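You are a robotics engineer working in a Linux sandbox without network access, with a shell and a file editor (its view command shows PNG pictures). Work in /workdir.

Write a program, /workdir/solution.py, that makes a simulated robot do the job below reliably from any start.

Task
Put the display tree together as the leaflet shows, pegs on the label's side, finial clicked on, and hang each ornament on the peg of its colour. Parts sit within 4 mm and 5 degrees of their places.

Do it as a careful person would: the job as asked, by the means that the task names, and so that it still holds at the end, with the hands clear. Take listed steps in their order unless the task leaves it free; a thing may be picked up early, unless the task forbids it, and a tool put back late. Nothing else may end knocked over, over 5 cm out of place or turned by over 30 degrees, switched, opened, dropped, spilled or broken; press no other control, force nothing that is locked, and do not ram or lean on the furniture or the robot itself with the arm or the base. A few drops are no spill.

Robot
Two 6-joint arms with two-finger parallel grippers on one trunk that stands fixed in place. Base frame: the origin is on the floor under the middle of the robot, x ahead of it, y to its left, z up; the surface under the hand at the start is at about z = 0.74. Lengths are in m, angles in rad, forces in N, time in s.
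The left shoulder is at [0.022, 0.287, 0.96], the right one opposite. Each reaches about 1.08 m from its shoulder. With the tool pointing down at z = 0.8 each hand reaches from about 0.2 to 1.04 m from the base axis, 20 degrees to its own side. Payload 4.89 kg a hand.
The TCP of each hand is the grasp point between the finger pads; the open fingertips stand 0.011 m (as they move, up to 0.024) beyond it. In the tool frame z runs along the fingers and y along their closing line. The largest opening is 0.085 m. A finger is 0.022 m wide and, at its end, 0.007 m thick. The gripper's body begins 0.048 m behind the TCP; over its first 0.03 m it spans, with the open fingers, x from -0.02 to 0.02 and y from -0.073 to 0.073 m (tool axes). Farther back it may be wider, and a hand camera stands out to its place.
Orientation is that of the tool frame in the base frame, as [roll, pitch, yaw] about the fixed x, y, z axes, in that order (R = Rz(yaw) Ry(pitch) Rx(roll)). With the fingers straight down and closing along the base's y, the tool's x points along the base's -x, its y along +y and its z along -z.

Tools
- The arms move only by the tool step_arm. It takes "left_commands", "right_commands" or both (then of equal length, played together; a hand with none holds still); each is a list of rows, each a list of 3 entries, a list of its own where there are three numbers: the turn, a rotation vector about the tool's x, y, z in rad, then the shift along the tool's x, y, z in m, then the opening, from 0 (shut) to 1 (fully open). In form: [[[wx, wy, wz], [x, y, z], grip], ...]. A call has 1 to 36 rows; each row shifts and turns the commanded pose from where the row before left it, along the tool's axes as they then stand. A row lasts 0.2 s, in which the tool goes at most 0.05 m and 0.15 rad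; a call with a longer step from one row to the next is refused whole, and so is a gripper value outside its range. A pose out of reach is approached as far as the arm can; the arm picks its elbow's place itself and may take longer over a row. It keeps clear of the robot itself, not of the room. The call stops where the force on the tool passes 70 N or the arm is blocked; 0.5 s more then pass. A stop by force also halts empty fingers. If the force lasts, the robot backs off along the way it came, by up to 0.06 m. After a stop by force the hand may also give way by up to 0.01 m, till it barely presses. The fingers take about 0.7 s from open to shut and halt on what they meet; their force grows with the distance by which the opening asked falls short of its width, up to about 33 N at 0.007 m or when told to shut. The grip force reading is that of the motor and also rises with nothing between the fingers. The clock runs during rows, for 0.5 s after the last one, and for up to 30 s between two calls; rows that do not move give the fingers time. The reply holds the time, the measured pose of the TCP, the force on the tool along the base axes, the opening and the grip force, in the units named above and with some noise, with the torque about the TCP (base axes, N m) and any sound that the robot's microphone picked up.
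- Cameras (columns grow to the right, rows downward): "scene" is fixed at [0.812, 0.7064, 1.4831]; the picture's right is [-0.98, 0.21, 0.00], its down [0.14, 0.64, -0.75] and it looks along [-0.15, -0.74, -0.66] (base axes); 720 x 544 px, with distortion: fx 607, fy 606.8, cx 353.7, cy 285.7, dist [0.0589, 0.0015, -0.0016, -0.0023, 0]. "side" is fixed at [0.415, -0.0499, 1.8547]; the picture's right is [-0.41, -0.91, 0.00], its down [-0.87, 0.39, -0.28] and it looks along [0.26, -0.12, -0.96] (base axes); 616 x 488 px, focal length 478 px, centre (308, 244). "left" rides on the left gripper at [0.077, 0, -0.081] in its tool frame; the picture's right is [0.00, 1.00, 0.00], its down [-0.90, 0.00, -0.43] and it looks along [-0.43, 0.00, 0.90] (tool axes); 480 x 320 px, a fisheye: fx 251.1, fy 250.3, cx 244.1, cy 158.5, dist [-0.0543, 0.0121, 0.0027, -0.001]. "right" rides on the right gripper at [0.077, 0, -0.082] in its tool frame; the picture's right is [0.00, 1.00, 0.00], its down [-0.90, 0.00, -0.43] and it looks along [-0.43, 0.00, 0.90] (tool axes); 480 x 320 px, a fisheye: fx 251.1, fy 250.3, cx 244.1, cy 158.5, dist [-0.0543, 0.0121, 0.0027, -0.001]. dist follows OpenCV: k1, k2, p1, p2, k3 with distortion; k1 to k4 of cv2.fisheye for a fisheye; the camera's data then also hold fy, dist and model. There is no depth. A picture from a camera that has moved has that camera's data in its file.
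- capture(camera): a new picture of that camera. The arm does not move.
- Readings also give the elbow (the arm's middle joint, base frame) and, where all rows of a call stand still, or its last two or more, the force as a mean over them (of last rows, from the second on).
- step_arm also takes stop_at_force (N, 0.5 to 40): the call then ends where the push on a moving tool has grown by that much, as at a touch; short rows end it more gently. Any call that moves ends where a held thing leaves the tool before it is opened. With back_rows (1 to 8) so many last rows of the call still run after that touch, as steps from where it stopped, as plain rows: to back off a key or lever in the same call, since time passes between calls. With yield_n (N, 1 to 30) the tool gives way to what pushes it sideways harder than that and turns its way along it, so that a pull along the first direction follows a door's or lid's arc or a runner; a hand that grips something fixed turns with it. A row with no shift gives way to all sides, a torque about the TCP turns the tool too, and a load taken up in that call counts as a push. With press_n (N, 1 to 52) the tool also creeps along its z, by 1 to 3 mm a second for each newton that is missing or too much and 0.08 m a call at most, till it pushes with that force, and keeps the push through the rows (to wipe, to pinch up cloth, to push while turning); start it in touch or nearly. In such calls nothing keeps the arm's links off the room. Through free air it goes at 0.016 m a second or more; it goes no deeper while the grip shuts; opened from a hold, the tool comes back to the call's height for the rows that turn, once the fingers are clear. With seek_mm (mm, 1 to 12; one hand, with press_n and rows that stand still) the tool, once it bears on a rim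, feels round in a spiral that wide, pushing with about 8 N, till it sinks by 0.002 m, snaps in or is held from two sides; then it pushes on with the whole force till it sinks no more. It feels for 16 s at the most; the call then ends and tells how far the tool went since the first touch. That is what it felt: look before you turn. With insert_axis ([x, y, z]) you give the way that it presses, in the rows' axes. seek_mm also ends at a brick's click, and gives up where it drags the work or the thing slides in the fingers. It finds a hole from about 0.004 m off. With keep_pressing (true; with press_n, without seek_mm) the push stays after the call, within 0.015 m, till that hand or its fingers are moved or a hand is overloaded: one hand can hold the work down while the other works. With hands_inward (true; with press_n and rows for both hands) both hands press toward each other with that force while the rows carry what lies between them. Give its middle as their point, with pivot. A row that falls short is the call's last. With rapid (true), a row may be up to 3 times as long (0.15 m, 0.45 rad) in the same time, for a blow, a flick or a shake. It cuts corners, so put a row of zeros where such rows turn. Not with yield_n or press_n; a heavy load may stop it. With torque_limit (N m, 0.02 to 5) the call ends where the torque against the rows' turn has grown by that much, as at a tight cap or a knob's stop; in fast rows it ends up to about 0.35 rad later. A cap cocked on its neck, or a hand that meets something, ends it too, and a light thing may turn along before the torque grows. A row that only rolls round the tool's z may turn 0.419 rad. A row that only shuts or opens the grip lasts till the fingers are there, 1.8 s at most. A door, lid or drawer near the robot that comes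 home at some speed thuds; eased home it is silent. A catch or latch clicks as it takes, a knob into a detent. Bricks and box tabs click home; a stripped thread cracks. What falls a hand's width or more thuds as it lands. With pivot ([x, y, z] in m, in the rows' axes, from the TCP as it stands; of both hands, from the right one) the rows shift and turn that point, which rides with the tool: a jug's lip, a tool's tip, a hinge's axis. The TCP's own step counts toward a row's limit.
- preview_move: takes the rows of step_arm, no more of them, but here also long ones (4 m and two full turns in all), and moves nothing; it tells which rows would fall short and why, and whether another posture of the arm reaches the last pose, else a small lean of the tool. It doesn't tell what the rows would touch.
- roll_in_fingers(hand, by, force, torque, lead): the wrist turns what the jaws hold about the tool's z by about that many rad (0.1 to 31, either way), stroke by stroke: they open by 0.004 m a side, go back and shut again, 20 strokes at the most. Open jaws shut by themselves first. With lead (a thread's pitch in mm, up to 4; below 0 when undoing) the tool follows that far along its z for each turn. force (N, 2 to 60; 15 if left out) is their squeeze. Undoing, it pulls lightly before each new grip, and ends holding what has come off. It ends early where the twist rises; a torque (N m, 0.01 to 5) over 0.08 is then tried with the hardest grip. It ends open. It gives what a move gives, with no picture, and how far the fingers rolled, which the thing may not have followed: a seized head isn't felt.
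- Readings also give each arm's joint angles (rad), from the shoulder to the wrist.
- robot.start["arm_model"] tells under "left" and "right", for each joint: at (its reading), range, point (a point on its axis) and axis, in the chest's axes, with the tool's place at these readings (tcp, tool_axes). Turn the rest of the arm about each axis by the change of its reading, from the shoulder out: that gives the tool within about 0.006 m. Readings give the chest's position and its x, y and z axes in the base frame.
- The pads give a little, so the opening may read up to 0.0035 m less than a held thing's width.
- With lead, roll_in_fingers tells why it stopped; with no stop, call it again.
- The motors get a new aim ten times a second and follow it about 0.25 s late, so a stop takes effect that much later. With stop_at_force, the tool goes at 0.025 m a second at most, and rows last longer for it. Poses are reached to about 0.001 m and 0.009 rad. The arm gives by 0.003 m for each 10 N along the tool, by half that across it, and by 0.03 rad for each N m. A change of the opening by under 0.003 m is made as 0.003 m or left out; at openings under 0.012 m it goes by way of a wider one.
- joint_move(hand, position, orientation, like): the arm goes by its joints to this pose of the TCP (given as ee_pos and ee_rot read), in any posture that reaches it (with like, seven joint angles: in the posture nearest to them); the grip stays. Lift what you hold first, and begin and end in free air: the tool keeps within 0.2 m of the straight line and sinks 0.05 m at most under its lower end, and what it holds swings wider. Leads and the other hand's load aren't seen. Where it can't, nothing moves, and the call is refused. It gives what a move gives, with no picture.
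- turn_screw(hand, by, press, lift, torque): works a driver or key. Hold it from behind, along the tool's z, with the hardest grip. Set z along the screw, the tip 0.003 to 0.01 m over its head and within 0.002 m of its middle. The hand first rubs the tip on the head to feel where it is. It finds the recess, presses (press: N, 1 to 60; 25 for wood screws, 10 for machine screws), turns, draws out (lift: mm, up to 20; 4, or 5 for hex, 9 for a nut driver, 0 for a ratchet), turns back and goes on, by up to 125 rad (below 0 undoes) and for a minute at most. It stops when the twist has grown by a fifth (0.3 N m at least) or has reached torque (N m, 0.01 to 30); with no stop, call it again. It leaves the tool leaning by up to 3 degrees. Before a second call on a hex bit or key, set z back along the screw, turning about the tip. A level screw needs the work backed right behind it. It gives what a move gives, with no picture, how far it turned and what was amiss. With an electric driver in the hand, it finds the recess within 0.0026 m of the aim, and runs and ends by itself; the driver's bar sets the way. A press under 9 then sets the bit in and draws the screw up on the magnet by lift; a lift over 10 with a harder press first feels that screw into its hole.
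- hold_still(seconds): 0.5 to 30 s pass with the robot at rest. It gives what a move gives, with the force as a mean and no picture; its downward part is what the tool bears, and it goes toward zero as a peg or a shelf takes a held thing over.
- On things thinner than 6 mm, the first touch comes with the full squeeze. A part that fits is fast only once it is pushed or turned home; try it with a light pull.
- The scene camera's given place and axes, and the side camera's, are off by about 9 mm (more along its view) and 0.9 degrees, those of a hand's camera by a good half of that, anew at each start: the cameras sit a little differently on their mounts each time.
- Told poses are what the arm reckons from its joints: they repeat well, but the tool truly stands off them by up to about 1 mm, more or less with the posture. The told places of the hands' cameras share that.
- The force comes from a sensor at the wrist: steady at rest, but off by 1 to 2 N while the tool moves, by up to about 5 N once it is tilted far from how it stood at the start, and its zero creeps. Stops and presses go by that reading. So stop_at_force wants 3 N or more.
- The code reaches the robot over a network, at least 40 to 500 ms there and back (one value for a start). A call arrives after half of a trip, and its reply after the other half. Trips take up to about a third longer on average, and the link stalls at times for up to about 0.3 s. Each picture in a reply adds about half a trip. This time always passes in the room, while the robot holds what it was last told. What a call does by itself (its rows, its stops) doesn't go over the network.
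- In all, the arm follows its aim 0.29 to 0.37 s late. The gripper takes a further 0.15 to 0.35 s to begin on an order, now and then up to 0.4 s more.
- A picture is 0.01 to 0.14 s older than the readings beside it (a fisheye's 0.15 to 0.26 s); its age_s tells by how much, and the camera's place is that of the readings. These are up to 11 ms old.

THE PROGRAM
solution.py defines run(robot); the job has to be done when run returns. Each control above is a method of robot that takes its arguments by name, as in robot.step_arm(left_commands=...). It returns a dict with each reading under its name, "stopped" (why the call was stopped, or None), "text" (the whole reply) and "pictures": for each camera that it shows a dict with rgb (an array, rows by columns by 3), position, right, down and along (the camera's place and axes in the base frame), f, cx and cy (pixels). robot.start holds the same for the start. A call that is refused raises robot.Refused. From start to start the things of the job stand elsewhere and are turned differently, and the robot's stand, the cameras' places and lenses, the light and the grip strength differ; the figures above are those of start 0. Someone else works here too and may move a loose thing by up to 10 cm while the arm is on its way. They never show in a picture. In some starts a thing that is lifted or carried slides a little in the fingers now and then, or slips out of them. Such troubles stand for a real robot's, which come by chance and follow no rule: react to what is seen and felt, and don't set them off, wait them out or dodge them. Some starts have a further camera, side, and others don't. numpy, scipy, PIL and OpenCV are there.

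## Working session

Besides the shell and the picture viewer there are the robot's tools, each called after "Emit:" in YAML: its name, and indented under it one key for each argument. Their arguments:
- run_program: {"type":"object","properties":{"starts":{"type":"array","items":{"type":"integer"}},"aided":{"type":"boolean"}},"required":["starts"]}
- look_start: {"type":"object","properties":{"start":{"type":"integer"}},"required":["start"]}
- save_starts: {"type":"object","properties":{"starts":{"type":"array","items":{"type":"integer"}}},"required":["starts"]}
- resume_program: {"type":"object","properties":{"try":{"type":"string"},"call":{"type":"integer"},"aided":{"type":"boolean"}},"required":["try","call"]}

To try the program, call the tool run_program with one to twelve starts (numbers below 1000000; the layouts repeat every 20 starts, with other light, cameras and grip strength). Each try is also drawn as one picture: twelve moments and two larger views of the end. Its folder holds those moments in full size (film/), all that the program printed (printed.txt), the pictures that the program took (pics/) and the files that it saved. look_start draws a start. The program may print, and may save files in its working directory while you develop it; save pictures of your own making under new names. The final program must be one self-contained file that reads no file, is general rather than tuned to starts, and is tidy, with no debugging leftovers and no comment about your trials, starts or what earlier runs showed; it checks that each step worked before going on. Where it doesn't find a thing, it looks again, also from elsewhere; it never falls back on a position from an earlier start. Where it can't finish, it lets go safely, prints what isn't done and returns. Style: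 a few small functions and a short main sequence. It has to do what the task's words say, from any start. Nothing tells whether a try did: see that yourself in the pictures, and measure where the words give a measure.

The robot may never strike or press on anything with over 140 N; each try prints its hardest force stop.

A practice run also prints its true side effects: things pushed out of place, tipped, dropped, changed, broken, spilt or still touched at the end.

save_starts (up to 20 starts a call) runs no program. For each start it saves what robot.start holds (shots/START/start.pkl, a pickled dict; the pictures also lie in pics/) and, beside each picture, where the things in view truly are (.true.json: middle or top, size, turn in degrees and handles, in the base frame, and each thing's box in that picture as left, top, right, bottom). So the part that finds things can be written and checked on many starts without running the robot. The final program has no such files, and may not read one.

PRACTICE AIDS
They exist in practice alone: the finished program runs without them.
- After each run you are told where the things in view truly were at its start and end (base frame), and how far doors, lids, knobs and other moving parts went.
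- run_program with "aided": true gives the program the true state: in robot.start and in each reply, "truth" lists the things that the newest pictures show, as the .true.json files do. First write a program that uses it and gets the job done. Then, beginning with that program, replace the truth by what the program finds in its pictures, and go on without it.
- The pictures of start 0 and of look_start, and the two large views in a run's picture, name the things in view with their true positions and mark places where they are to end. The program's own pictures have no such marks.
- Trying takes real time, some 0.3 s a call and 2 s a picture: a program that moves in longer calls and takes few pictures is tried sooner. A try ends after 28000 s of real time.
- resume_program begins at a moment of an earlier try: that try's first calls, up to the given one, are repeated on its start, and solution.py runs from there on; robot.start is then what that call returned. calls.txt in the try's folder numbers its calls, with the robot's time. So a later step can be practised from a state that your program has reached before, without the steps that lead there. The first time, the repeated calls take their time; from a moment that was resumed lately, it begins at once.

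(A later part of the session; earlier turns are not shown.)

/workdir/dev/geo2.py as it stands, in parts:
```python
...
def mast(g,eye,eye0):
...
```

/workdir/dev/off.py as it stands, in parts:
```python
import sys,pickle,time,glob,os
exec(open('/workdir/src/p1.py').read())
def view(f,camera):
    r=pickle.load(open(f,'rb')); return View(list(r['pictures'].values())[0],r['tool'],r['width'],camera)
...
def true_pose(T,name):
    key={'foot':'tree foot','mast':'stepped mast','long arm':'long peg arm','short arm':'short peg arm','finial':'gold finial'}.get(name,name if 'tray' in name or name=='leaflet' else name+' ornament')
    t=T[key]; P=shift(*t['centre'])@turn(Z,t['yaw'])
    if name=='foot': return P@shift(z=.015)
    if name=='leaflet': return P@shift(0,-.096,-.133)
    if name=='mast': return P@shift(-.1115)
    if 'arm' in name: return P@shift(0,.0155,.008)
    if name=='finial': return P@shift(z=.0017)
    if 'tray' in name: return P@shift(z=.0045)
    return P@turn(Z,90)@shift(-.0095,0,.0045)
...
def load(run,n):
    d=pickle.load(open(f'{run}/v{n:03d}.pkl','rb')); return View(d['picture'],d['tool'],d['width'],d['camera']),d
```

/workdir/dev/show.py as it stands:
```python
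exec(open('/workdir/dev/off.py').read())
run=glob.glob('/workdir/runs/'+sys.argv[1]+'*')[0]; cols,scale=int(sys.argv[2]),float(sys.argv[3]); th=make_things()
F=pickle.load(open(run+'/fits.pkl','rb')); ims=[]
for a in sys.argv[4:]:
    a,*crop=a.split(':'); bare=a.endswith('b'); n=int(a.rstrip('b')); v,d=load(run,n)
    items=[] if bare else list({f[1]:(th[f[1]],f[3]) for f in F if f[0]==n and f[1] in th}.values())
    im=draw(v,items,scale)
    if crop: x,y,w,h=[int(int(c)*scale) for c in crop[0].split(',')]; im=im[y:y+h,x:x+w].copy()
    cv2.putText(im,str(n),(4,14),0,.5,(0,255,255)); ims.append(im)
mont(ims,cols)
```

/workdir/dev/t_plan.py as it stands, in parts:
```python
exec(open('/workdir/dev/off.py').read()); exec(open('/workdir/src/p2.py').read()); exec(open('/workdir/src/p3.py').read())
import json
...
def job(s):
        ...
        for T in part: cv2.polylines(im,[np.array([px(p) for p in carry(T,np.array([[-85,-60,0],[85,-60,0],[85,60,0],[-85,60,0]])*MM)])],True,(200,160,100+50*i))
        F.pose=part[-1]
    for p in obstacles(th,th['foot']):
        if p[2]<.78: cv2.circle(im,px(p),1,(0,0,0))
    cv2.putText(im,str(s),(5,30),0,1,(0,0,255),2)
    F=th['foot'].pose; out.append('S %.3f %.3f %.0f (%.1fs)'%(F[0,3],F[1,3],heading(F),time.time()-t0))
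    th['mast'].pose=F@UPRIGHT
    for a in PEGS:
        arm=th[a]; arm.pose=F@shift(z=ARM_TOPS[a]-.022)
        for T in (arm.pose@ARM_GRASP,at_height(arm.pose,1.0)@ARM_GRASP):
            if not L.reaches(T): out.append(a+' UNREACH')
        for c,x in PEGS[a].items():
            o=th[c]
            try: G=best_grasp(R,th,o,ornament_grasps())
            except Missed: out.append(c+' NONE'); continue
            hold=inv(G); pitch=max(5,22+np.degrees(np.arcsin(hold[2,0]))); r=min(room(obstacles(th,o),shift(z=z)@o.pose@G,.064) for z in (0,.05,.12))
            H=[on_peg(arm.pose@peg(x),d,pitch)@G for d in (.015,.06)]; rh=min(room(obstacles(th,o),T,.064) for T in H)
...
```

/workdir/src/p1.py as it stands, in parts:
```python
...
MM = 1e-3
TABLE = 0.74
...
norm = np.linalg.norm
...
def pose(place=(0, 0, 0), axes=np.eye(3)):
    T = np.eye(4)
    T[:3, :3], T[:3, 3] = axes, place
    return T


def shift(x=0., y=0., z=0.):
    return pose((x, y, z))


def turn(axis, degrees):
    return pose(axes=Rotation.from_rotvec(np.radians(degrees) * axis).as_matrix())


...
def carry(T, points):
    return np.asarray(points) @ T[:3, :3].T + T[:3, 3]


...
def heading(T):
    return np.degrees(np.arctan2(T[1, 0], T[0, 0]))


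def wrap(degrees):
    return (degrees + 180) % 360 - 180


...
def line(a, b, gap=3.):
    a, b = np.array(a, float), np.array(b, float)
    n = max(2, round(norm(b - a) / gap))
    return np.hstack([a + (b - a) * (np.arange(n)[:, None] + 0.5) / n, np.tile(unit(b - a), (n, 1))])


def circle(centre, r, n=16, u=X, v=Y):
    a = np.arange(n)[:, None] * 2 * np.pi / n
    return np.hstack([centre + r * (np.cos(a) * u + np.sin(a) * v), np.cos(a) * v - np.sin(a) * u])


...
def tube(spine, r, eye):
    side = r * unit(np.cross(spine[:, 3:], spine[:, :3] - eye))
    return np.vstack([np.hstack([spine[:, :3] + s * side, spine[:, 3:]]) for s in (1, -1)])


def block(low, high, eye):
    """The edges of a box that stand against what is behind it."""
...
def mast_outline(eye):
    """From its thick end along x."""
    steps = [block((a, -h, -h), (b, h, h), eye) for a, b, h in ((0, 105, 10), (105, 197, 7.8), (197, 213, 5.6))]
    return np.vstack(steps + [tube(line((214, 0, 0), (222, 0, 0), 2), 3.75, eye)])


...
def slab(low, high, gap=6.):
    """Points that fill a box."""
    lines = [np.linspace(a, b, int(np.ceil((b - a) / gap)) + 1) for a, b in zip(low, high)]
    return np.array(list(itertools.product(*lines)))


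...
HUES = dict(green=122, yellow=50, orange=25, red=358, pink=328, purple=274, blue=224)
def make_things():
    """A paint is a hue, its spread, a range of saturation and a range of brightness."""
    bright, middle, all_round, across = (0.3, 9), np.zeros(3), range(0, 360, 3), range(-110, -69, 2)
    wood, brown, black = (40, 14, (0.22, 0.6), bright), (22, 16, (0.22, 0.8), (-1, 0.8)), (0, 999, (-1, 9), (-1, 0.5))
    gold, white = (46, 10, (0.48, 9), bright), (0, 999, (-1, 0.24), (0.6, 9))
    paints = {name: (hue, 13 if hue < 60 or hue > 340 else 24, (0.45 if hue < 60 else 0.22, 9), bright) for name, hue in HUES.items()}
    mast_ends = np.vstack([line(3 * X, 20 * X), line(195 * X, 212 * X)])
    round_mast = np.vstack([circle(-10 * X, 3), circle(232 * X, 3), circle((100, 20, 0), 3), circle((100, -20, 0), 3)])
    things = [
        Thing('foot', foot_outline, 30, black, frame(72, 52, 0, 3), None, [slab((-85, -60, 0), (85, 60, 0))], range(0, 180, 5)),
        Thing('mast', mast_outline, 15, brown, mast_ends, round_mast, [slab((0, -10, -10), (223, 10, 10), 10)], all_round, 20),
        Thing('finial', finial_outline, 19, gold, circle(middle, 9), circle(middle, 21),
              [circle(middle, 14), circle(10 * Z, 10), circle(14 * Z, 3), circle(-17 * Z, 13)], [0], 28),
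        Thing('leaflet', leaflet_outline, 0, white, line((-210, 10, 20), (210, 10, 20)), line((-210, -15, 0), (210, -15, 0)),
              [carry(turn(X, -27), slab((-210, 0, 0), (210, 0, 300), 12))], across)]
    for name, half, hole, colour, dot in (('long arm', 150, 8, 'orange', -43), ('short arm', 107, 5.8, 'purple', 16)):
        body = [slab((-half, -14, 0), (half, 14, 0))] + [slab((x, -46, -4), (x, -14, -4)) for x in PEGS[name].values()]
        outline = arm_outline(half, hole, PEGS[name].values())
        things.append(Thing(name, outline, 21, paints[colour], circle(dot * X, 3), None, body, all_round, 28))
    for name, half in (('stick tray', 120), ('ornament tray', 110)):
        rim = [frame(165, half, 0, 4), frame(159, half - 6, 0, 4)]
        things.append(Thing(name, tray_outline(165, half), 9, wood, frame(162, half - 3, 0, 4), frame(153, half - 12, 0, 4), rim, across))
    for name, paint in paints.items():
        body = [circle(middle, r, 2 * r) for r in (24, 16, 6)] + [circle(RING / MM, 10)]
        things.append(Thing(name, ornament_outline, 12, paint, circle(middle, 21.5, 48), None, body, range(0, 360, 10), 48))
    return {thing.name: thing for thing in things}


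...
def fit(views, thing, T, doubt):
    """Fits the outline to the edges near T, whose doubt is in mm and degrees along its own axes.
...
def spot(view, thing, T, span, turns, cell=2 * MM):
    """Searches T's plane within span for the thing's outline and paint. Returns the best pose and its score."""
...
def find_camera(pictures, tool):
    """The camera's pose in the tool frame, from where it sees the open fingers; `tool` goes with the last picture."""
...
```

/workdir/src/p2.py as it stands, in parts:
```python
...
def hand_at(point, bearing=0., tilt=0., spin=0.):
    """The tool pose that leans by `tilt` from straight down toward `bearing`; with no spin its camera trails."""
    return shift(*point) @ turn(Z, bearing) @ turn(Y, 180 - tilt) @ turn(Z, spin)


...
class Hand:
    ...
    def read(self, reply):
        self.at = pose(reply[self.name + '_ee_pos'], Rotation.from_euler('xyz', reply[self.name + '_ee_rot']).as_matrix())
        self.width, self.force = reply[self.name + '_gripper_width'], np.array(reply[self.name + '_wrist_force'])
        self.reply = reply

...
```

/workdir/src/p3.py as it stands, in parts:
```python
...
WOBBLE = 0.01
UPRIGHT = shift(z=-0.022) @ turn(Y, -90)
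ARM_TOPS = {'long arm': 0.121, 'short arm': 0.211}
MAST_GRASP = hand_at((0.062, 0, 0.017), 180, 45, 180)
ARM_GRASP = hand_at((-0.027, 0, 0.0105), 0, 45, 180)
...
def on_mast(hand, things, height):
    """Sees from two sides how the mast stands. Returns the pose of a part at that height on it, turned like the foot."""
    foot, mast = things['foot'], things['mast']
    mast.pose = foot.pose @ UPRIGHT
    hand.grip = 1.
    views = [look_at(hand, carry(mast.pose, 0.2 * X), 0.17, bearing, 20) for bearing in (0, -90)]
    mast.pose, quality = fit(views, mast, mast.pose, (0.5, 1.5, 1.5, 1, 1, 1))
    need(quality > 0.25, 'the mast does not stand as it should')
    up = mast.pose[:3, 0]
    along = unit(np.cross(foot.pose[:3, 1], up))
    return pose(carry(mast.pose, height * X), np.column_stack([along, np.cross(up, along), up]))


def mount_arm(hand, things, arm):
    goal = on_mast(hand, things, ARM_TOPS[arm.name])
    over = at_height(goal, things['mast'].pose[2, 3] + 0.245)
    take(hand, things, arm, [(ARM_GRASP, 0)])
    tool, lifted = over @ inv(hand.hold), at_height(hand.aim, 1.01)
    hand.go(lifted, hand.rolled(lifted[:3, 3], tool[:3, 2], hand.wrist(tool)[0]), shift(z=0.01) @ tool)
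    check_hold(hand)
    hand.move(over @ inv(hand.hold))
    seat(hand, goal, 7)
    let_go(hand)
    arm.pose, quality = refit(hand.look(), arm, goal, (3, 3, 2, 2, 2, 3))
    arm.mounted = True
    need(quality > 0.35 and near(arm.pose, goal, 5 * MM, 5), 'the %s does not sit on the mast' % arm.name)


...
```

```bash
cd /workdir; cut -c1-230 runs/016_start22/log.txt | head -90
```

```text
== survey
    3 l [420.5 339.5 1080.1|-179.9 -0.1 179.9] off (-0.5 -0.5 -0.1|-0.1 0.1 -0.1) F [0.2, -0.1, 0.1] w 85.3 roll -8
    6 r [739.4 -320.0 1049.8|-179.9 0.0 -180.0] off (0.6 0.0 0.2|0.0 -0.0 -0.1) F [0.5, -0.2, -0.2] w 85.3 roll -3
    9 r [550.2 -320.4 1050.0|-179.9 0.0 -180.0] off (-0.2 -0.4 0.0|0.0 -0.0 -0.1) F [-0.2, -0.3, 0.2] w 85.3 roll -4
      spot v1 ornament tray [610.0 -312.5 749.0|-90.0 0.0 0.0] s 0.16
      spot v2 ornament tray [610.0 -310.0 749.0|-90.0 0.0 0.0] s 0.25
      fit v2 ornament tray [611.8 -308.6 747.6|-89.6 0.1 -0.1] moved (-1.4 1.8 -1.4|-0.1 0.1 0.4) q 0.65 TRUE [0.612, -0.315, 0.744] yaw -90.0 tilt 0 z [0.74, 0.749]
      spot v1 leaflet [965.0 -377.5 740.0|-86.0 0.0 0.0] s 0.17
      spot v2 leaflet [962.5 -342.5 740.0|-86.0 0.0 0.0] s 0.19
      fit v2 leaflet [963.6 -342.9 740.5|-86.0 -0.0 -0.0] moved (0.5 1.1 0.5|-0.0 -0.0 0.0) q 1.00 
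      spot v1 green [647.5 -235.0 752.0|0.0 0.0 0.0] s 0.60
      spot v2 green [647.5 -235.0 752.0|0.0 0.0 0.0] s 0.50
      fit v1 green [646.8 -234.7 752.3|0.5 -0.0 0.0] moved (-0.7 0.3 0.3|0.0 -0.0 0.5) q 0.88 
      spot v1 yellow [752.5 -77.5 752.0|50.0 0.0 0.0] s 0.12
      spot v2 yellow [552.5 -272.5 752.0|0.0 0.0 0.0] s 0.52
      fit v2 yellow [550.4 -274.1 752.3|1.9 -0.0 0.0] moved (-2.1 -1.6 0.3|0.0 -0.0 1.9) q 0.76 TRUE [0.56, -0.274, 0.749] yaw -86.0 tilt 0 z [0.745, 0.754]
      spot v1 orange [750.0 -270.0 752.0|-130.0 0.0 0.0] s 0.53
      spot v2 orange [750.0 -270.0 752.0|-130.0 0.0 0.0] s 0.37
      fit v1 orange [750.1 -269.8 751.9|-129.8 -0.0 -0.0] moved (-0.2 -0.0 -0.1|-0.0 -0.0 0.2) q 0.81 
      spot v1 red [655.0 -450.0 752.0|-50.0 0.0 0.0] s 0.27
      spot v2 red [552.5 -355.0 752.0|0.0 0.0 0.0] s 0.57
      fit v2 red [550.8 -354.4 752.5|-0.9 -0.0 -0.0] moved (-1.7 0.6 0.5|-0.0 -0.0 -0.9) q 0.89 TRUE [0.56, -0.355, 0.749] yaw -90.0 tilt 0 z [0.745, 0.754]
      spot v1 pink [657.5 -447.5 752.0|-60.0 0.0 0.0] s 0.59
      spot v2 pink [657.5 -447.5 752.0|-50.0 0.0 0.0] s 0.50
      fit v1 pink [656.5 -447.7 752.6|-58.3 -0.1 -0.0] moved (-0.4 -1.0 0.6|-0.0 -0.1 1.7) q 0.91 
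      spot v2 purple [552.5 -432.5 752.0|0.0 0.0 0.0] s 0.54
      fit v2 purple [551.8 -434.5 752.6|1.7 -0.0 -0.0] moved (-0.7 -2.0 0.6|-0.0 -0.0 1.7) q 0.70 TRUE [0.561, -0.434, 0.749] yaw -86.0 tilt 0 z [0.745, 0.754]
      spot v2 blue [550.0 -195.0 752.0|0.0 0.0 0.0] s 0.47
      fit v2 blue [549.2 -195.9 752.1|0.7 -0.0 0.0] moved (-0.8 -0.9 0.1|0.0 -0.0 0.7) q 0.61 TRUE [0.56, -0.195, 0.749] yaw -91.0 tilt 0 z [0.745, 0.754]
== survey
   14 r [419.8 -340.3 1080.0|-179.9 0.0 -180.0] off (0.2 -0.3 0.0|0.0 -0.0 -0.1) F [0.1, -0.4, 0.0] w 85.3 roll -9
   16 l [579.9 219.6 1050.1|179.8 0.1 -179.8] off (0.1 -0.4 -0.1|0.2 -0.1 0.2) F [-0.6, -0.8, 0.2] w 85.3 roll 7
   19 l [760.0 180.1 1050.4|179.9 0.1 -179.8] off (0.0 0.1 -0.4|0.2 -0.1 0.1) F [0.2, -0.1, 0.6] w 85.3 roll 8
   22 l [769.4 -40.1 1050.8|-179.9 9.9 180.0] off (0.5 -0.1 -0.9|-0.0 0.1 -0.1) F [1.2, 0.6, 0.1] w 85.3 roll 25
   25 l [599.8 -40.2 1050.8|-179.8 0.0 180.0] off (0.2 -0.2 -0.8|-0.0 0.0 -0.2) F [0.5, -0.3, 0.4] w 85.3 roll 30
      spot v3 stick tray [617.5 220.0 749.0|-88.0 0.0 0.0] s 0.31
      spot v4 stick tray [617.5 220.0 749.0|-88.0 0.0 0.0] s 0.13
      spot v5 stick tray [860.0 210.0 749.0|-90.0 0.0 0.0] s 0.14
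      spot v6 stick tray [617.5 217.5 749.0|-88.0 0.0 0.0] s 0.28
      fit v3 stick tray [616.8 218.8 748.7|-88.3 -0.1 -0.0] moved (1.2 -0.7 -0.3|-0.0 -0.1 -0.3) q 0.87 
      spot v3 foot [802.5 -42.5 770.0|10.0 0.0 0.0] s 0.13
      spot v4 foot [805.0 -42.5 770.0|10.0 0.0 0.0] s 0.31
      spot v5 foot [802.5 -42.5 770.0|10.0 0.0 0.0] s 0.34
      spot v6 foot [802.5 -42.5 770.0|10.0 0.0 0.0] s 0.33
      fit v5 foot [803.4 -41.5 769.4|10.3 0.0 0.1] moved (1.0 0.8 -0.6|0.1 0.0 0.3) q 0.79 
      spot v3 mast [707.5 152.5 755.0|93.0 0.0 0.0] s 0.11
      spot v4 mast [702.5 155.0 755.0|93.0 0.0 0.0] s 0.15
      spot v5 mast [695.0 140.0 755.0|90.0 0.0 0.0] s 0.17
      spot v6 mast [640.0 225.0 755.0|-168.0 0.0 0.0] s 0.12
      fit v5 mast [694.3 142.7 755.6|89.0 0.0 0.0] moved (2.7 0.7 0.6|0.0 0.0 -1.0) q 0.41 
      spot v3 long arm [630.0 220.0 761.0|-87.0 0.0 0.0] s 0.30
      spot v4 long arm [630.0 220.0 761.0|-87.0 0.0 0.0] s 0.31
      spot v6 long arm [630.0 220.0 761.0|-87.0 0.0 0.0] s 0.28
      fit v4 long arm [629.4 221.0 760.4|-88.1 -0.1 -0.0] moved (-1.0 -0.6 -0.6|-0.0 -0.1 -1.1) q 0.95 
      spot v3 short arm [555.0 217.5 761.0|93.0 0.0 0.0] s 0.38
      spot v6 short arm [555.0 217.5 761.0|93.0 0.0 0.0] s 0.37
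      fit v3 short arm [554.9 218.8 760.4|91.8 0.0 -0.0] moved (1.3 0.1 -0.6|-0.0 0.0 -1.2) q 0.80 
      spot v3 finial [660.0 -110.0 759.0|0.0 0.0 0.0] s 0.39
      spot v4 finial [660.0 -110.0 759.0|0.0 0.0 0.0] s 0.54
      spot v5 finial [682.5 -227.5 759.0|0.0 0.0 0.0] s 0.22
      spot v6 finial [657.5 -112.5 759.0|0.0 0.0 0.0] s 0.42
      fit v4 finial [660.8 -109.2 758.4|0.0 -0.0 -0.0] moved (0.8 0.8 -0.6|-0.0 -0.0 0.0) q 1.00 
== clear_finial finial
   36 l [660.2 -109.1 1050.7|-179.8 0.0 180.0] off (0.6 0.1 -0.7|-0.0 0.0 -0.2) F [-0.3, 0.4, 0.0] w 85.3 roll 32
      spot v7 finial [658.3 -111.7 759.0|0.0 0.0 0.0] s 0.72
      fit v7 finial [659.1 -111.1 758.7|0.0 -0.0 0.0] moved (0.8 0.7 -0.3|0.0 -0.0 0.0) q 0.91 TRUE [0.66, -0.111, 0.756] yaw -98.0 tilt 0 z [0.74, 0.771]
      spot v7 green [646.8 -237.2 752.0|0.0 0.0 0.0] s 0.59
      fit v7 green [647.2 -235.5 751.5|-1.1 -0.0 0.0] moved (0.4 1.7 -0.5|0.0 -0.0 -1.1) q 0.92 TRUE [0.657, -0.235, 0.749] yaw -92.0 tilt 0 z [0.745, 0.754]
      spot v7 yellow [550.4 -274.1 752.0|0.0 0.0 0.0] s 0.57
      fit v7 yellow [550.0 -275.0 752.7|1.9 0.0 -0.1] moved (-0.3 -1.0 0.7|-0.1 0.0 1.9) q 0.93 TRUE [0.56, -0.274, 0.749] yaw -86.0 tilt 0 z [0.745, 0.754]
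      spot v7 orange [747.6 -269.8 752.0|-120.0 0.0 0.0] s 0.44
      fit v7 orange [749.5 -269.3 752.1|-122.7 0.0 -0.0] moved (-1.3 1.3 0.1|-0.0 0.0 -2.7) q 0.82 TRUE [0.745, -0.277, 0.748] yaw 141.0 tilt 7 z [0.739, 0.757]
      spot v7 blue [549.2 -195.9 752.0|0.0 0.0 0.0] s 0.59
      fit v7 blue [549.9 -195.9 752.7|0.2 0.0 -0.0] moved (0.7 -0.0 0.7|-0.0 0.0 0.2) q 0.95 TRUE [0.56, -0.195, 0.749] yaw -91.0 tilt 0 z [0.745, 0.754]
   43 l [659.1 -99.6 830.8|-90.2 -45.0 -179.9] off (0.4 -0.0 -0.7|-0.0 0.0 0.1) F [0.9, 0.5, 0.0] w 46.2 roll 116
      fit v8 finial [660.4 -111.4 756.2|0.0 -0.0 -0.0] moved (1.4 -0.3 -2.5|-0.0 -0.0 0.0) q 0.94 TRUE [0.66, -0.111, 0.756] yaw -98.0 tilt 0 z [0.74, 0.771]
   47 l [659.7 -99.8 783.4|-90.2 -45.0 -179.9] off (0.4 0.7 -0.8|-0.1 0.0 0.1) F [0.7, 0.3, -0.5] w 46.2 roll 116
      fit v9 finial [660.1 -111.4 755.7|0.0 -0.0 0.0] moved (-0.3 0.0 -0.5|0.0 0.0 -0.0) q 0.85 TRUE [0.66, -0.111, 0.756] yaw -98.0 tilt 0 z [0.74, 0.771]
   49 l [659.6 -99.6 768.3|-90.2 -45.0 -179.9] off (0.5 0.5 -1.2|-0.0 0.0 0.1) F [1.2, 0.6, 0.6] w 46.2 roll 116
   51 l [659.6 -99.6 768.3|-90.2 -45.0 -179.9] off  F [1.2, 0.5, 0.7] w 27.9 roll 116
   53 l [660.1 -99.7 807.4|-90.2 -45.0 -179.9] off (-0.0 0.0 -0.5|-0.0 0.0 0.1) F [1.1, -0.1, -0.3] w 27.9 roll 116
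   58 l [691.5 113.2 790.2|-89.9 -45.0 179.9] off (0.3 0.4 -0.9|-0.1 -0.0 -0.1) F [1.5, 0.4, 0.0] w 27.9 roll 90
   61 l [692.1 113.0 773.3|-89.9 -45.0 179.9] off (3.3 -0.2 -3.6|-0.1 -0.0 -0.1) F [0.8, 0.2, 1.0] w 27.9 roll 90 stopped in row 12 (left hand): the force on the tool changed by as much as was asked; the commanded pose now lies on
   63 l [692.1 113.0 773.3|-89.9 -45.0 179.9] off  F [0.6, 0.7, 0.3] w 43.9 roll 90
   65 l [691.9 155.3 815.4|-89.9 -45.0 179.9] off (-0.2 0.3 0.3|-0.0 0.0 0.0) F [1.0, -0.2, -0.7] w 43.9 roll 85
   71 l [691.2 101.8 1049.7|179.9 0.1 -179.8] off (1.4 0.6 0.3|0.2 -0.1 0.1) F [-0.1, -0.2, 0.9] w 43.9 roll 16
      spot v10 finial [692.6 101.2 759.0|0.0 0.0 0.0] s 0.75
      fit v10 finial [692.1 101.6 759.3|0.0 -0.0 0.0] moved (-0.5 0.4 0.3|0.0 -0.0 0.0) q 0.98 TRUE [0.692, 0.102, 0.761] yaw -98.0 tilt 0 z [0.745, 0.776]
== stand_mast mast
   73 l [767.1 -41.2 1050.2|179.8 5.0 -179.9] off (1.2 0.3 -0.3|0.1 0.0 0.2) F [-0.1, 0.9, 0.1] w 43.9 roll 24
```

```bash
cd /workdir; cut -c1-230 runs/016_start21/log.txt | sed -n '35,80p'; grep -n "MAST\|mast" runs/008_start1/solution.py | tail -20
```

```text
      spot v3 stick tray [617.5 222.5 749.0|-90.0 0.0 0.0] s 0.29
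      spot v4 stick tray [855.0 215.0 749.0|-90.0 0.0 0.0] s 0.18
      spot v5 stick tray [855.0 212.5 749.0|-90.0 0.0 0.0] s 0.15
      spot v6 stick tray [617.5 217.5 749.0|-90.0 0.0 0.0] s 0.24
      fit v3 stick tray [618.6 223.3 747.7|-90.1 -0.1 0.0] moved (-0.8 1.1 -1.3|0.0 -0.1 -0.1) q 0.91 
      spot v3 foot [842.5 52.5 770.0|85.0 0.0 0.0] s 0.15
      spot v4 foot [842.5 52.5 770.0|85.0 0.0 0.0] s 0.32
      spot v5 foot [845.0 52.5 770.0|85.0 0.0 0.0] s 0.33
      spot v6 foot [842.5 50.0 770.0|85.0 0.0 0.0] s 0.33
      fit v5 foot [843.9 51.6 769.3|84.2 -0.1 0.3] moved (-1.0 1.0 -0.7|0.3 -0.1 -0.8) q 0.66 
      spot v3 mast [625.0 20.0 755.0|87.0 0.0 0.0] s 0.13
      spot v4 mast [700.0 155.0 755.0|90.0 0.0 0.0] s 0.16
      spot v5 mast [700.0 142.5 755.0|90.0 0.0 0.0] s 0.16
      spot v6 mast [885.0 92.5 755.0|156.0 0.0 0.0] s 0.12
      fit v5 mast [701.0 144.7 755.4|89.6 -0.0 -0.0] moved (2.2 -1.0 0.4|-0.0 -0.0 -0.4) q 0.29 
      spot v3 long arm [630.0 225.0 761.0|-90.0 0.0 0.0] s 0.34
      spot v4 long arm [632.5 225.0 761.0|-90.0 0.0 0.0] s 0.23
      spot v5 long arm [702.5 212.5 761.0|-90.0 0.0 0.0] s 0.10
      spot v6 long arm [630.0 225.0 761.0|-90.0 0.0 0.0] s 0.30
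      fit v3 long arm [631.0 225.1 760.4|-90.1 0.0 0.1] moved (-0.1 1.0 -0.6|0.1 0.0 -0.1) q 0.68 
      spot v3 short arm [557.5 225.0 761.0|90.0 0.0 0.0] s 0.41
      spot v6 short arm [557.5 225.0 761.0|90.0 0.0 0.0] s 0.37
      fit v3 short arm [556.7 225.4 761.1|89.9 0.1 -0.0] moved (0.4 0.8 0.1|-0.0 0.1 -0.1) q 0.76 
      spot v3 finial [700.0 92.5 759.0|0.0 0.0 0.0] s 0.55
      spot v4 finial [697.5 92.5 759.0|0.0 0.0 0.0] s 0.65
      spot v5 finial [700.0 95.0 759.0|0.0 0.0 0.0] s 0.70
      spot v6 finial [700.0 95.0 759.0|0.0 0.0 0.0] s 0.61
      fit v5 finial [699.1 95.4 758.8|0.0 -0.0 0.0] moved (-0.9 0.4 -0.2|0.0 -0.0 0.0) q 0.86 
== clear_finial finial
== stand_mast mast
   36 l [808.5 52.4 1050.3|-180.0 4.9 179.8] off (0.4 0.8 -0.3|-0.2 0.1 -0.0) F [-0.1, 0.2, -0.6] w 85.3 roll 17
      spot v7 foot [843.9 51.6 770.0|85.0 0.0 0.0] s 0.36
      fit v7 foot [844.7 52.3 767.8|84.2 -0.0 0.1] moved (0.8 -0.7 -2.2|0.1 -0.0 -0.8) q 0.72 TRUE [0.846, 0.052, 0.755] yaw -96.0 tilt 0 z [0.74, 0.77]
   39 l [705.1 72.0 945.2|174.3 15.1 -179.9] off (0.4 0.8 -0.2|0.1 -0.1 -0.1) F [0.5, 0.4, 0.0] w 85.3 roll 13
      fit v8 foot [847.4 52.0 767.3|-95.7 0.0 -0.6] moved (0.0 2.6 -0.5|-0.4 0.0 0.1) q 0.60 TRUE [0.846, 0.052, 0.755] yaw -96.0 tilt 0 z [0.74, 0.77]
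   42 l [699.7 145.5 1050.7|-179.8 0.0 180.0] off (1.3 0.8 -0.7|-0.0 0.0 -0.2) F [0.3, -0.4, 0.2] w 85.3 roll 12
      spot v9 mast [698.5 154.7 755.0|90.0 0.0 0.0] s 0.15
      fit v9 mast [696.1 154.0 754.3|89.8 0.1 -0.1] moved (-0.7 2.5 -0.7|-0.1 0.1 -0.2) q 0.33 TRUE [0.7, 0.253, 0.755] yaw -90.0 tilt 90 z [0.745, 0.765]
      spot v9 finial [699.1 92.9 759.0|0.0 0.0 0.0] s 0.69
      fit v9 finial [698.8 94.8 758.7|0.0 -0.0 -0.0] moved (-0.2 1.9 -0.3|-0.0 -0.0 0.0) q 0.91 TRUE [0.7, 0.095, 0.761] yaw 90.0 tilt 0 z [0.745, 0.776]
   49 l [695.8 216.0 831.2|-90.2 -45.1 179.9] off (0.0 0.4 0.0|-0.1 0.0 -0.0) F [1.1, -0.5, 0.4] w 37.7 roll 77
      fit v10 mast [697.7 153.4 757.0|89.7 0.7 -1.4] moved (-0.6 -1.7 2.7|-1.4 0.6 -0.1) q 0.39 TRUE [0.7, 0.253, 0.755] yaw -90.0 tilt 90 z [0.745, 0.765]
   53 l [696.7 215.4 788.3|-91.8 -45.8 -177.9] off (0.2 0.9 0.1|-0.0 0.1 0.0) F [0.8, -0.9, 0.9] w 37.7 roll 76
      fit v11 mast [697.6 153.8 756.8|89.8 0.7 -1.7] moved (0.4 0.2 -0.1|-0.3 0.1 0.0) q 0.32 TRUE [0.7, 0.253, 0.755] yaw -90.0 tilt 90 z [0.745, 0.765]
!! the mast is no longer there
   55 l [696.7 215.4 788.3|-91.8 -45.8 -177.9] off  F [0.7, -0.7, 1.1] w 44.9 roll 76
150:def mast_shape(eye):
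178:    mast = pose((.6993, .3652, .7549), axes(-Y, Z)); foot = shift(.8449, .0524, .77)@turn(Z, -95.9)
180:    L.move(shift(z=.1)@mast@G, shift(z=.05)@mast@G, width=0.045, tag='hover')
181:    mast = fit([L.look('m0')], mast_shape, mast, name='m0')
182:    L.move(mast@G, step=0.015, tag='down')
184:    held = inv(L.at)@mast
187:    v = L.look('m1'); held = inv(L.at)@fit([v], mast_shape, L.at@held, sg, (4, 3, 2, 1.5), name='m1'); log('held', fmt(inv(held)))
190:    v = L.look('m2'); held = inv(L.at)@fit([v], mast_shape, L.at@held, sg, (4, 3, 2, 1.5), name='m2'); foot = fit([v], foot_shape, foot, name='f2'); log('held', fmt(inv(held)))
206:    L.move(width=0.045, rest=5, tag='open'); v = L.look('m8'); log(L.truth['tree foot']); log(L.truth['stepped mast'])
```

```bash
cd /workdir; python3 dev/show.py 016_start21 2 1.5 3 4 9 10; cat dev/t_spot.py
```

```text
exec(open('/workdir/dev/off.py').read())
from multiprocessing import Pool
th=make_things()
def job(s):
    d=f'/workdir/runs/011_start{s}'; T=pickle.load(open(d+'/truth.pkl','rb')); out=[]
    for n in 'sl0 sl1 sl2 sl3 sr0 sr1'.split():
        v=view(f'{d}/{n}.pkl')
        for k,t in th.items():
            if (k in HUES or k=='ornament tray')!=(n[1]=='r') and k not in('foot','finial','leaflet'): continue
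            turns={'foot':range(0,180,5),'finial':[0]}.get(k,range(0,360,15) if k in HUES else range(-110,-69,2))
            t0=time.time(); C=shift(v.pose[0,3]+.15,v.pose[1,3],TABLE+t.rest); span=.28
            if k=='leaflet': C=shift(.98,-.37,TABLE); span=.15
            P,sc=spot(v,t,C,span,turns,2.5*MM); G=true_pose(T,k)
            e=norm((P-G)[:2,3]); a=wrap(heading(P)-heading(G)); a=0 if k=='finial' else wrap(2*a)/2 if k=='foot' else a
            out.append((s,n,k,sc,e,a,time.time()-t0,np.round((P-G)[:2,3]*1e3)))
    return out
if __name__=='__main__':
    R=sum(Pool(2).map(job,range(20,30)),[]); pickle.dump(R,open('/tmp/R.pkl','wb'))
    for k in th:
        r=[x for x in R if x[2]==k]; bad=[x for x in r if x[4]>=.025]
        best=[max([x for x in r if x[0]==s],key=lambda x:x[3]) for s in range(20,30)]
        print(k,'best/start',np.round(sorted(b[3] for b in best),2),'err',round(max(b[4] for b in best)*1e3),'ang',round(max(abs(b[5]) for b in best)),'bad',[(x[0],x[1],round(float(x[3]),2)) for x in sorted(bad,key=lambda x:x[3])[-3:]],'t %.2f'%np.mean([x[6] for x in r]))
        if k=='leaflet': print([(b[1],b[7].tolist()) for b in best])Traceback (most recent call last):
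  File "/workdir/dev/show.py", line 5, in <module>
    a,*crop=a.split(':'); bare=a.endswith('b'); n=int(a.rstrip('b')); v,d=load(run,n)
                                                                          ~~~~^^^^^^^
  File "<string>", line 28, in load
  File "<string>", line 235, in __init__
ValueError: matmul: Input operand 1 does not have enough dimensions (has 0, gufunc core with signature (n?,k),(k,m?)->(n?,m?) requires 1)
```

View /workdir/view/a.png

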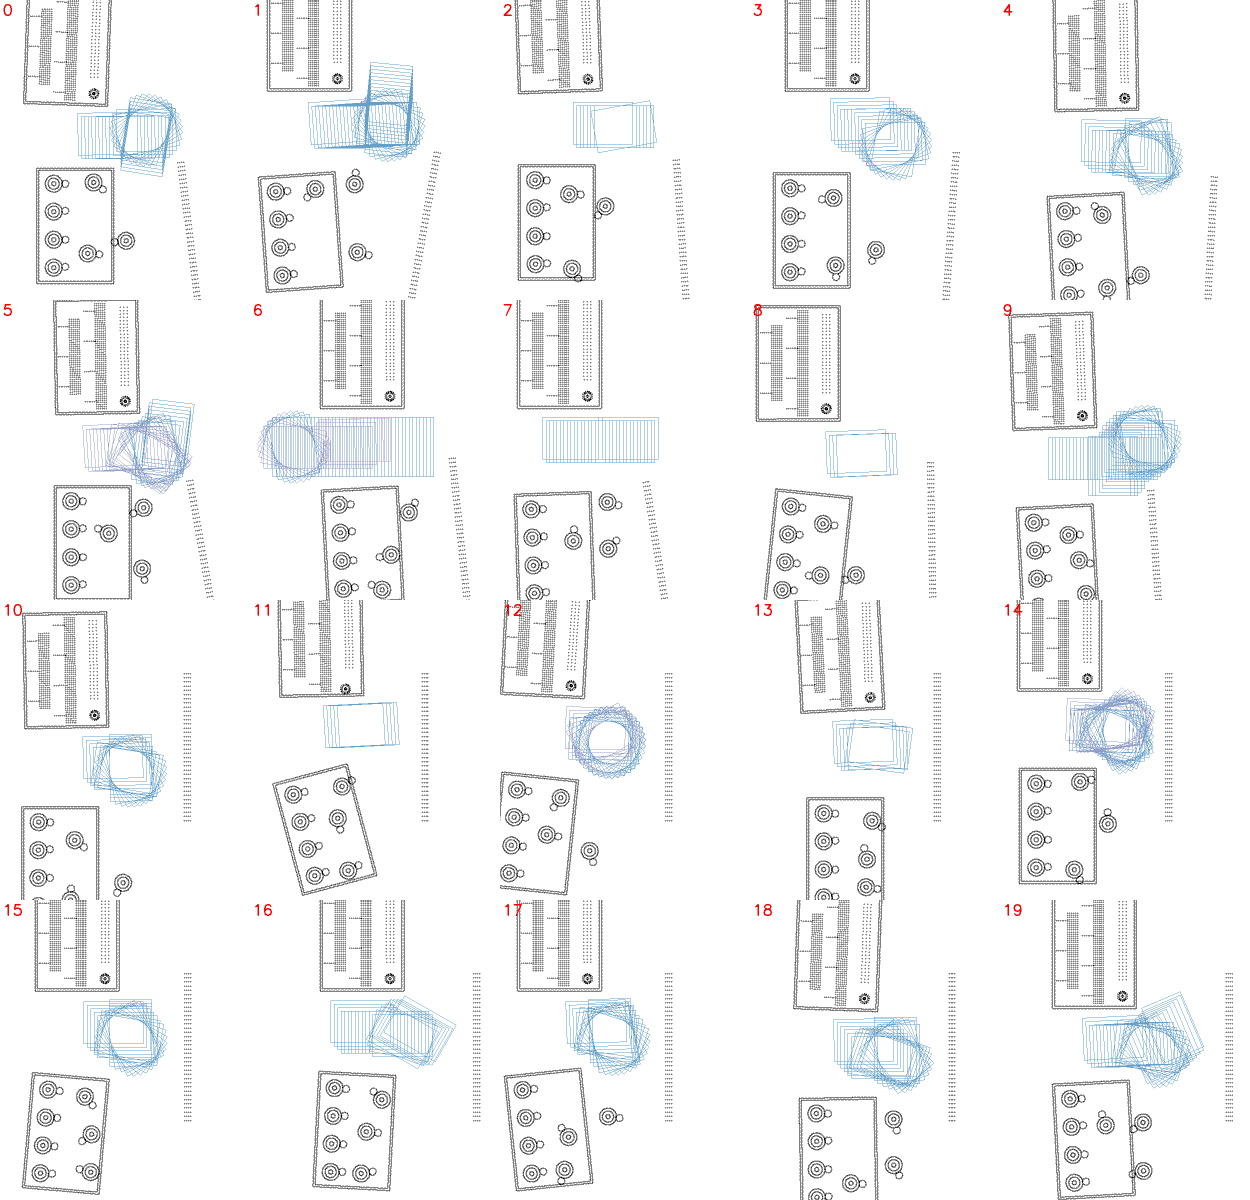

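```bash
cd /workdir; python3 - <<'E'
p='src/p1.py'; s=open(p).read()
s=s.replace('''    """From its thick end along x."""
    steps = [block((a, -h, -h), (b, h, h), eye) for a, b, h in ((0, 105, 10), (105, 197, 7.8), (197, 213, 5.6))]
    return np.vstack(steps + [tube(line((214, 0, 0), (222, 0, 0), 2), 3.75, eye)])''','''    """From its lower shoulder, with the thin end toward x."""
    steps = [block((a, -h, -h), (b, h, h), eye) for a, b, h in ((-105, 0, 10), (0, 92, 7.8), (92, 108, 5.6))]
    return np.vstack(steps + [tube(line((109, 0, 0), (117, 0, 0), 2), 3.75, eye)])''')
s=s.replace('''    mast_ends = np.vstack([line(3 * X, 20 * X), line(195 * X, 212 * X)])
    round_mast = np.vstack([circle(-10 * X, 3), circle(232 * X, 3), circle((100, 20, 0), 3), circle((100, -20, 0), 3)])''','''    mast_ends = np.vstack([line(-102 * X, -85 * X), line(90 * X, 107 * X)])
    round_mast = np.vstack([circle(centre, 3) for centre in (-115 * X, 127 * X, 20 * Y, -20 * Y)])''')
s=s.replace("slab((0, -10, -10), (223, 10, 10), 10)","slab((-105, -10, -10), (118, 10, 10), 10)")
open(p,'w').write(s)
p='src/p3.py'; s=open(p).read()
s=s.replace("UPRIGHT = shift(z=-0.022) @ turn(Y, -90)","UPRIGHT = shift(z=0.083) @ turn(Y, -90)")
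s=s.replace("ARM_TOPS = {'long arm': 0.121, 'short arm': 0.211}","ARM_TOPS = {'long arm': 0.016, 'short arm': 0.106}")
s=s.replace("hand_at((0.062, 0, 0.017), 180, 45, 180)","hand_at((-0.043, 0, 0.017), 180, 45, 180)")
s=s.replace("carry(mast.pose, 0.2 * X)","carry(mast.pose, 0.095 * X)")
s=s.replace("things['mast'].pose[2, 3] + 0.245","things['mast'].pose[2, 3] + 0.14")
s=s.replace("(0.5, 1.5, 1.5, 1, 1, 1))","(0.5, 2, 2, 1, 1, 1))")
open(p,'w').write(s)
p='dev/off.py'; s=open(p).read()
s=s.replace("return P@shift(-.1115)","return P@shift(-.0065)")
s=s.replace("""d=pickle.load(open(f'{run}/v{n:03d}.pkl','rb')); return""","""d=pickle.load(open(f'{run}/v{n:03d}.pkl','rb')); k=n
    while d['camera'] is None:
        k+=1; e=pickle.load(open(f'{run}/v{k:03d}.pkl','rb'))
        if e['hand']==d['hand']: d['camera']=e['camera']
        if not os.path.exists(f'{run}/v{k+1:03d}.pkl') and d['camera'] is None: d['camera']=find_camera([d['picture']],d['tool'])
    return""")
open(p,'w').write(s)
p='dev/t_plan.py'; s=open(p).read()
s=s.replace("shift(z=ARM_TOPS[a]-.022)","shift(z=ARM_TOPS[a]+.083)")
open(p,'w').write(s)
E
cat > dev/t_spot.py <<'E'
exec(open('/workdir/dev/off.py').read())
from multiprocessing import Pool
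th=make_things(); cams=pickle.load(open('/workdir/dev/cams.pkl','rb')); names=sys.argv[1:] or list(th)
def job(s):
    d=f'/workdir/runs/011_start{s}'; T=pickle.load(open(d+'/truth.pkl','rb')); out=[]
    for n in 'sl0 sl1 sl2 sl3 sr0 sr1'.split():
        v=view(f'{d}/{n}.pkl',cams[s,n[1]])
        for k in names:
            t=th[k]
            if (k in HUES or k in('ornament tray','leaflet'))!=(n[1]=='r'): continue
            t0=time.time(); C=shift(*((.745,.05) if n[1]=='l' else (.695,-.35)),TABLE+t.rest); span=.28
            if k=='leaflet': C=shift(.975,-.35,TABLE); span=.17
            P,sc=spot(v,t,C,span,t.turns,2.5*MM); G=true_pose(T,k); P,q=fit([v],t,P,(3,3,2,.5,.5,4))
            e=norm((P-G)[:2,3]); a=wrap(heading(P)-heading(G)); a=0 if k=='finial' else wrap(2*a)/2 if k=='foot' else a
            out.append((s,n,k,sc,e,a,time.time()-t0,q))
    return out
if __name__=='__main__':
    R=sum(Pool(2).map(job,range(20,30)),[]); pickle.dump(R,open('/tmp/R.pkl','wb'))
    for k in names:
        r=[x for x in R if x[2]==k]; bad=[x for x in r if x[4]>=.025 or abs(x[5])>30]
        best=[max([x for x in r if x[0]==s],key=lambda x:x[3]) for s in range(20,30)]
        print(k,'best/start',np.round(sorted(b[3] for b in best),2),'q',round(min(b[7] for b in best),2),'err',round(max(b[4] for b in best)*1e3),'ang',round(max(abs(b[5]) for b in best)),'bad',[(x[0],x[1],round(float(x[3]),2),round(x[7],2)) for x in sorted(bad,key=lambda x:x[3])[-3:]],'t %.2f'%np.mean([x[6] for x in r]))
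E
python3 dev/t_spot.py; python3 dev/show.py 016_start21 2 1.3 3b 4b 9b 10b
```

```text
foot best/start [0.3  0.3  0.31 0.33 0.35 0.35 0.35 0.35 0.36 0.38] q 0.53 err 4 ang 1 bad [(23, 'sl3', 0.1, np.float64(0.19)), (25, 'sl3', 0.1, np.float64(0.25)), (20, 'sl3', 0.11, np.float64(0.33))] t 0.16
mast best/start [0.19 0.2  0.22 0.23 0.24 0.24 0.24 0.25 0.27 0.28] q 0.41 err 18 ang 0 bad [(29, 'sl3', 0.15, np.float64(0.25)), (21, 'sl3', 0.17, np.float64(0.29)), (24, 'sl3', 0.21, np.float64(0.43))] t 0.68
finial best/start [0.55 0.58 0.59 0.59 0.63 0.64 0.64 0.64 0.67 0.7 ] q 0.73 err 4 ang 0 bad [(22, 'sl1', 0.21, np.float64(0.25))] t 0.03
leaflet best/start [0.14 0.15 0.17 0.18 0.19 0.22 0.23 0.25 0.26 0.31] q 0.6 err 92 ang 1 bad [(23, 'sr0', 0.17, np.float64(0.82)), (20, 'sr0', 0.18, np.float64(0.6)), (26, 'sr0', 0.2, np.float64(0.79))] t 0.13
long arm best/start [0.3  0.3  0.32 0.34 0.36 0.37 0.39 0.42 0.43 0.44] q 0.66 err 3 ang 1 bad [(29, 'sl2', 0.09, np.float64(0.19)), (22, 'sl1', 0.09, np.float64(0.25)), (28, 'sl2', 0.1, np.float64(0.24))] t 0.42
short arm best/start [0.36 0.37 0.37 0.39 0.4  0.4  0.42 0.42 0.43 0.43] q 0.69 err 3 ang 180 bad [(26, 'sl1', 0.41, np.float64(0.77)), (21, 'sl3', 0.42, np.float64(0.77)), (23, 'sl3', 0.42, np.float64(0.77))] t 0.40
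stick tray best/start [0.22 0.25 0.27 0.28 0.29 0.3  0.3  0.31 0.31 0.31] q 0.72 err 6 ang 1 bad [(21, 'sl1', 0.16, np.float64(0.58)), (21, 'sl2', 0.16, np.float64(0.59)), (23, 'sl1', 0.17, np.float64(0.53))] t 0.18
ornament tray best/start [0.22 0.23 0.24 0.24 0.24 0.25 0.26 0.26 0.26 0.28] q 0.52 err 8 ang 1 bad [] t 0.18
green best/start [0.45 0.48 0.52 0.55 0.56 0.58 0.58 0.59 0.6  0.6 ] q 0.79 err 5 ang 2 bad [(25, 'sr1', 0.2, np.float64(0.67))] t 0.11
yellow best/start [0.49 0.5  0.51 0.51 0.52 0.52 0.55 0.55 0.58 0.59] q 0.59 err 3 ang 3 bad [(29, 'sr0', 0.09, np.float64(0.5)), (28, 'sr0', 0.12, np.float64(0.31)), (22, 'sr0', 0.14, np.float64(0.58))] t 0.11
orange best/start [0.45 0.48 0.5  0.51 0.52 0.54 0.56 0.56 0.56 0.59] q 0.66 err 5 ang 3 bad [(24, 'sr1', 0.18, np.float64(0.87)), (22, 'sr1', 0.36, np.float64(0.66)), (27, 'sr1', 0.39, np.float64(0.66))] t 0.10
red best/start [0.49 0.52 0.53 0.54 0.55 0.55 0.56 0.58 0.58 0.6 ] q 0.65 err 3 ang 3 bad [(21, 'sr0', 0.3, np.float64(0.78)), (22, 'sr0', 0.31, np.float64(0.72)), (28, 'sr0', 0.39, np.float64(0.76))] t 0.10
pink best/start [0.47 0.5  0.53 0.57 0.58 0.58 0.59 0.59 0.6  0.61] q 0.63 err 4 ang 7 bad [(26, 'sr1', 0.12, np.float64(0.9))] t 0.11
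purple best/start [0.49 0.52 0.53 0.54 0.55 0.55 0.57 0.57 0.57 0.6 ] q 0.48 err 4 ang 3 bad [(28, 'sr0', 0.0, np.float64(0.48)), (27, 'sr0', 0.0, np.float64(0.58)), (26, 'sr1', 0.37, np.float64(0.47))] t 0.11
blue best/start [0.41 0.45 0.45 0.45 0.49 0.5  0.52 0.52 0.52 0.53] q 0.48 err 3 ang 4 bad [(21, 'sr0', 0.09, np.float64(0.36)), (28, 'sr0', 0.25, np.float64(0.3)), (23, 'sr0', 0.28, np.float64(0.51))] t 0.11
```

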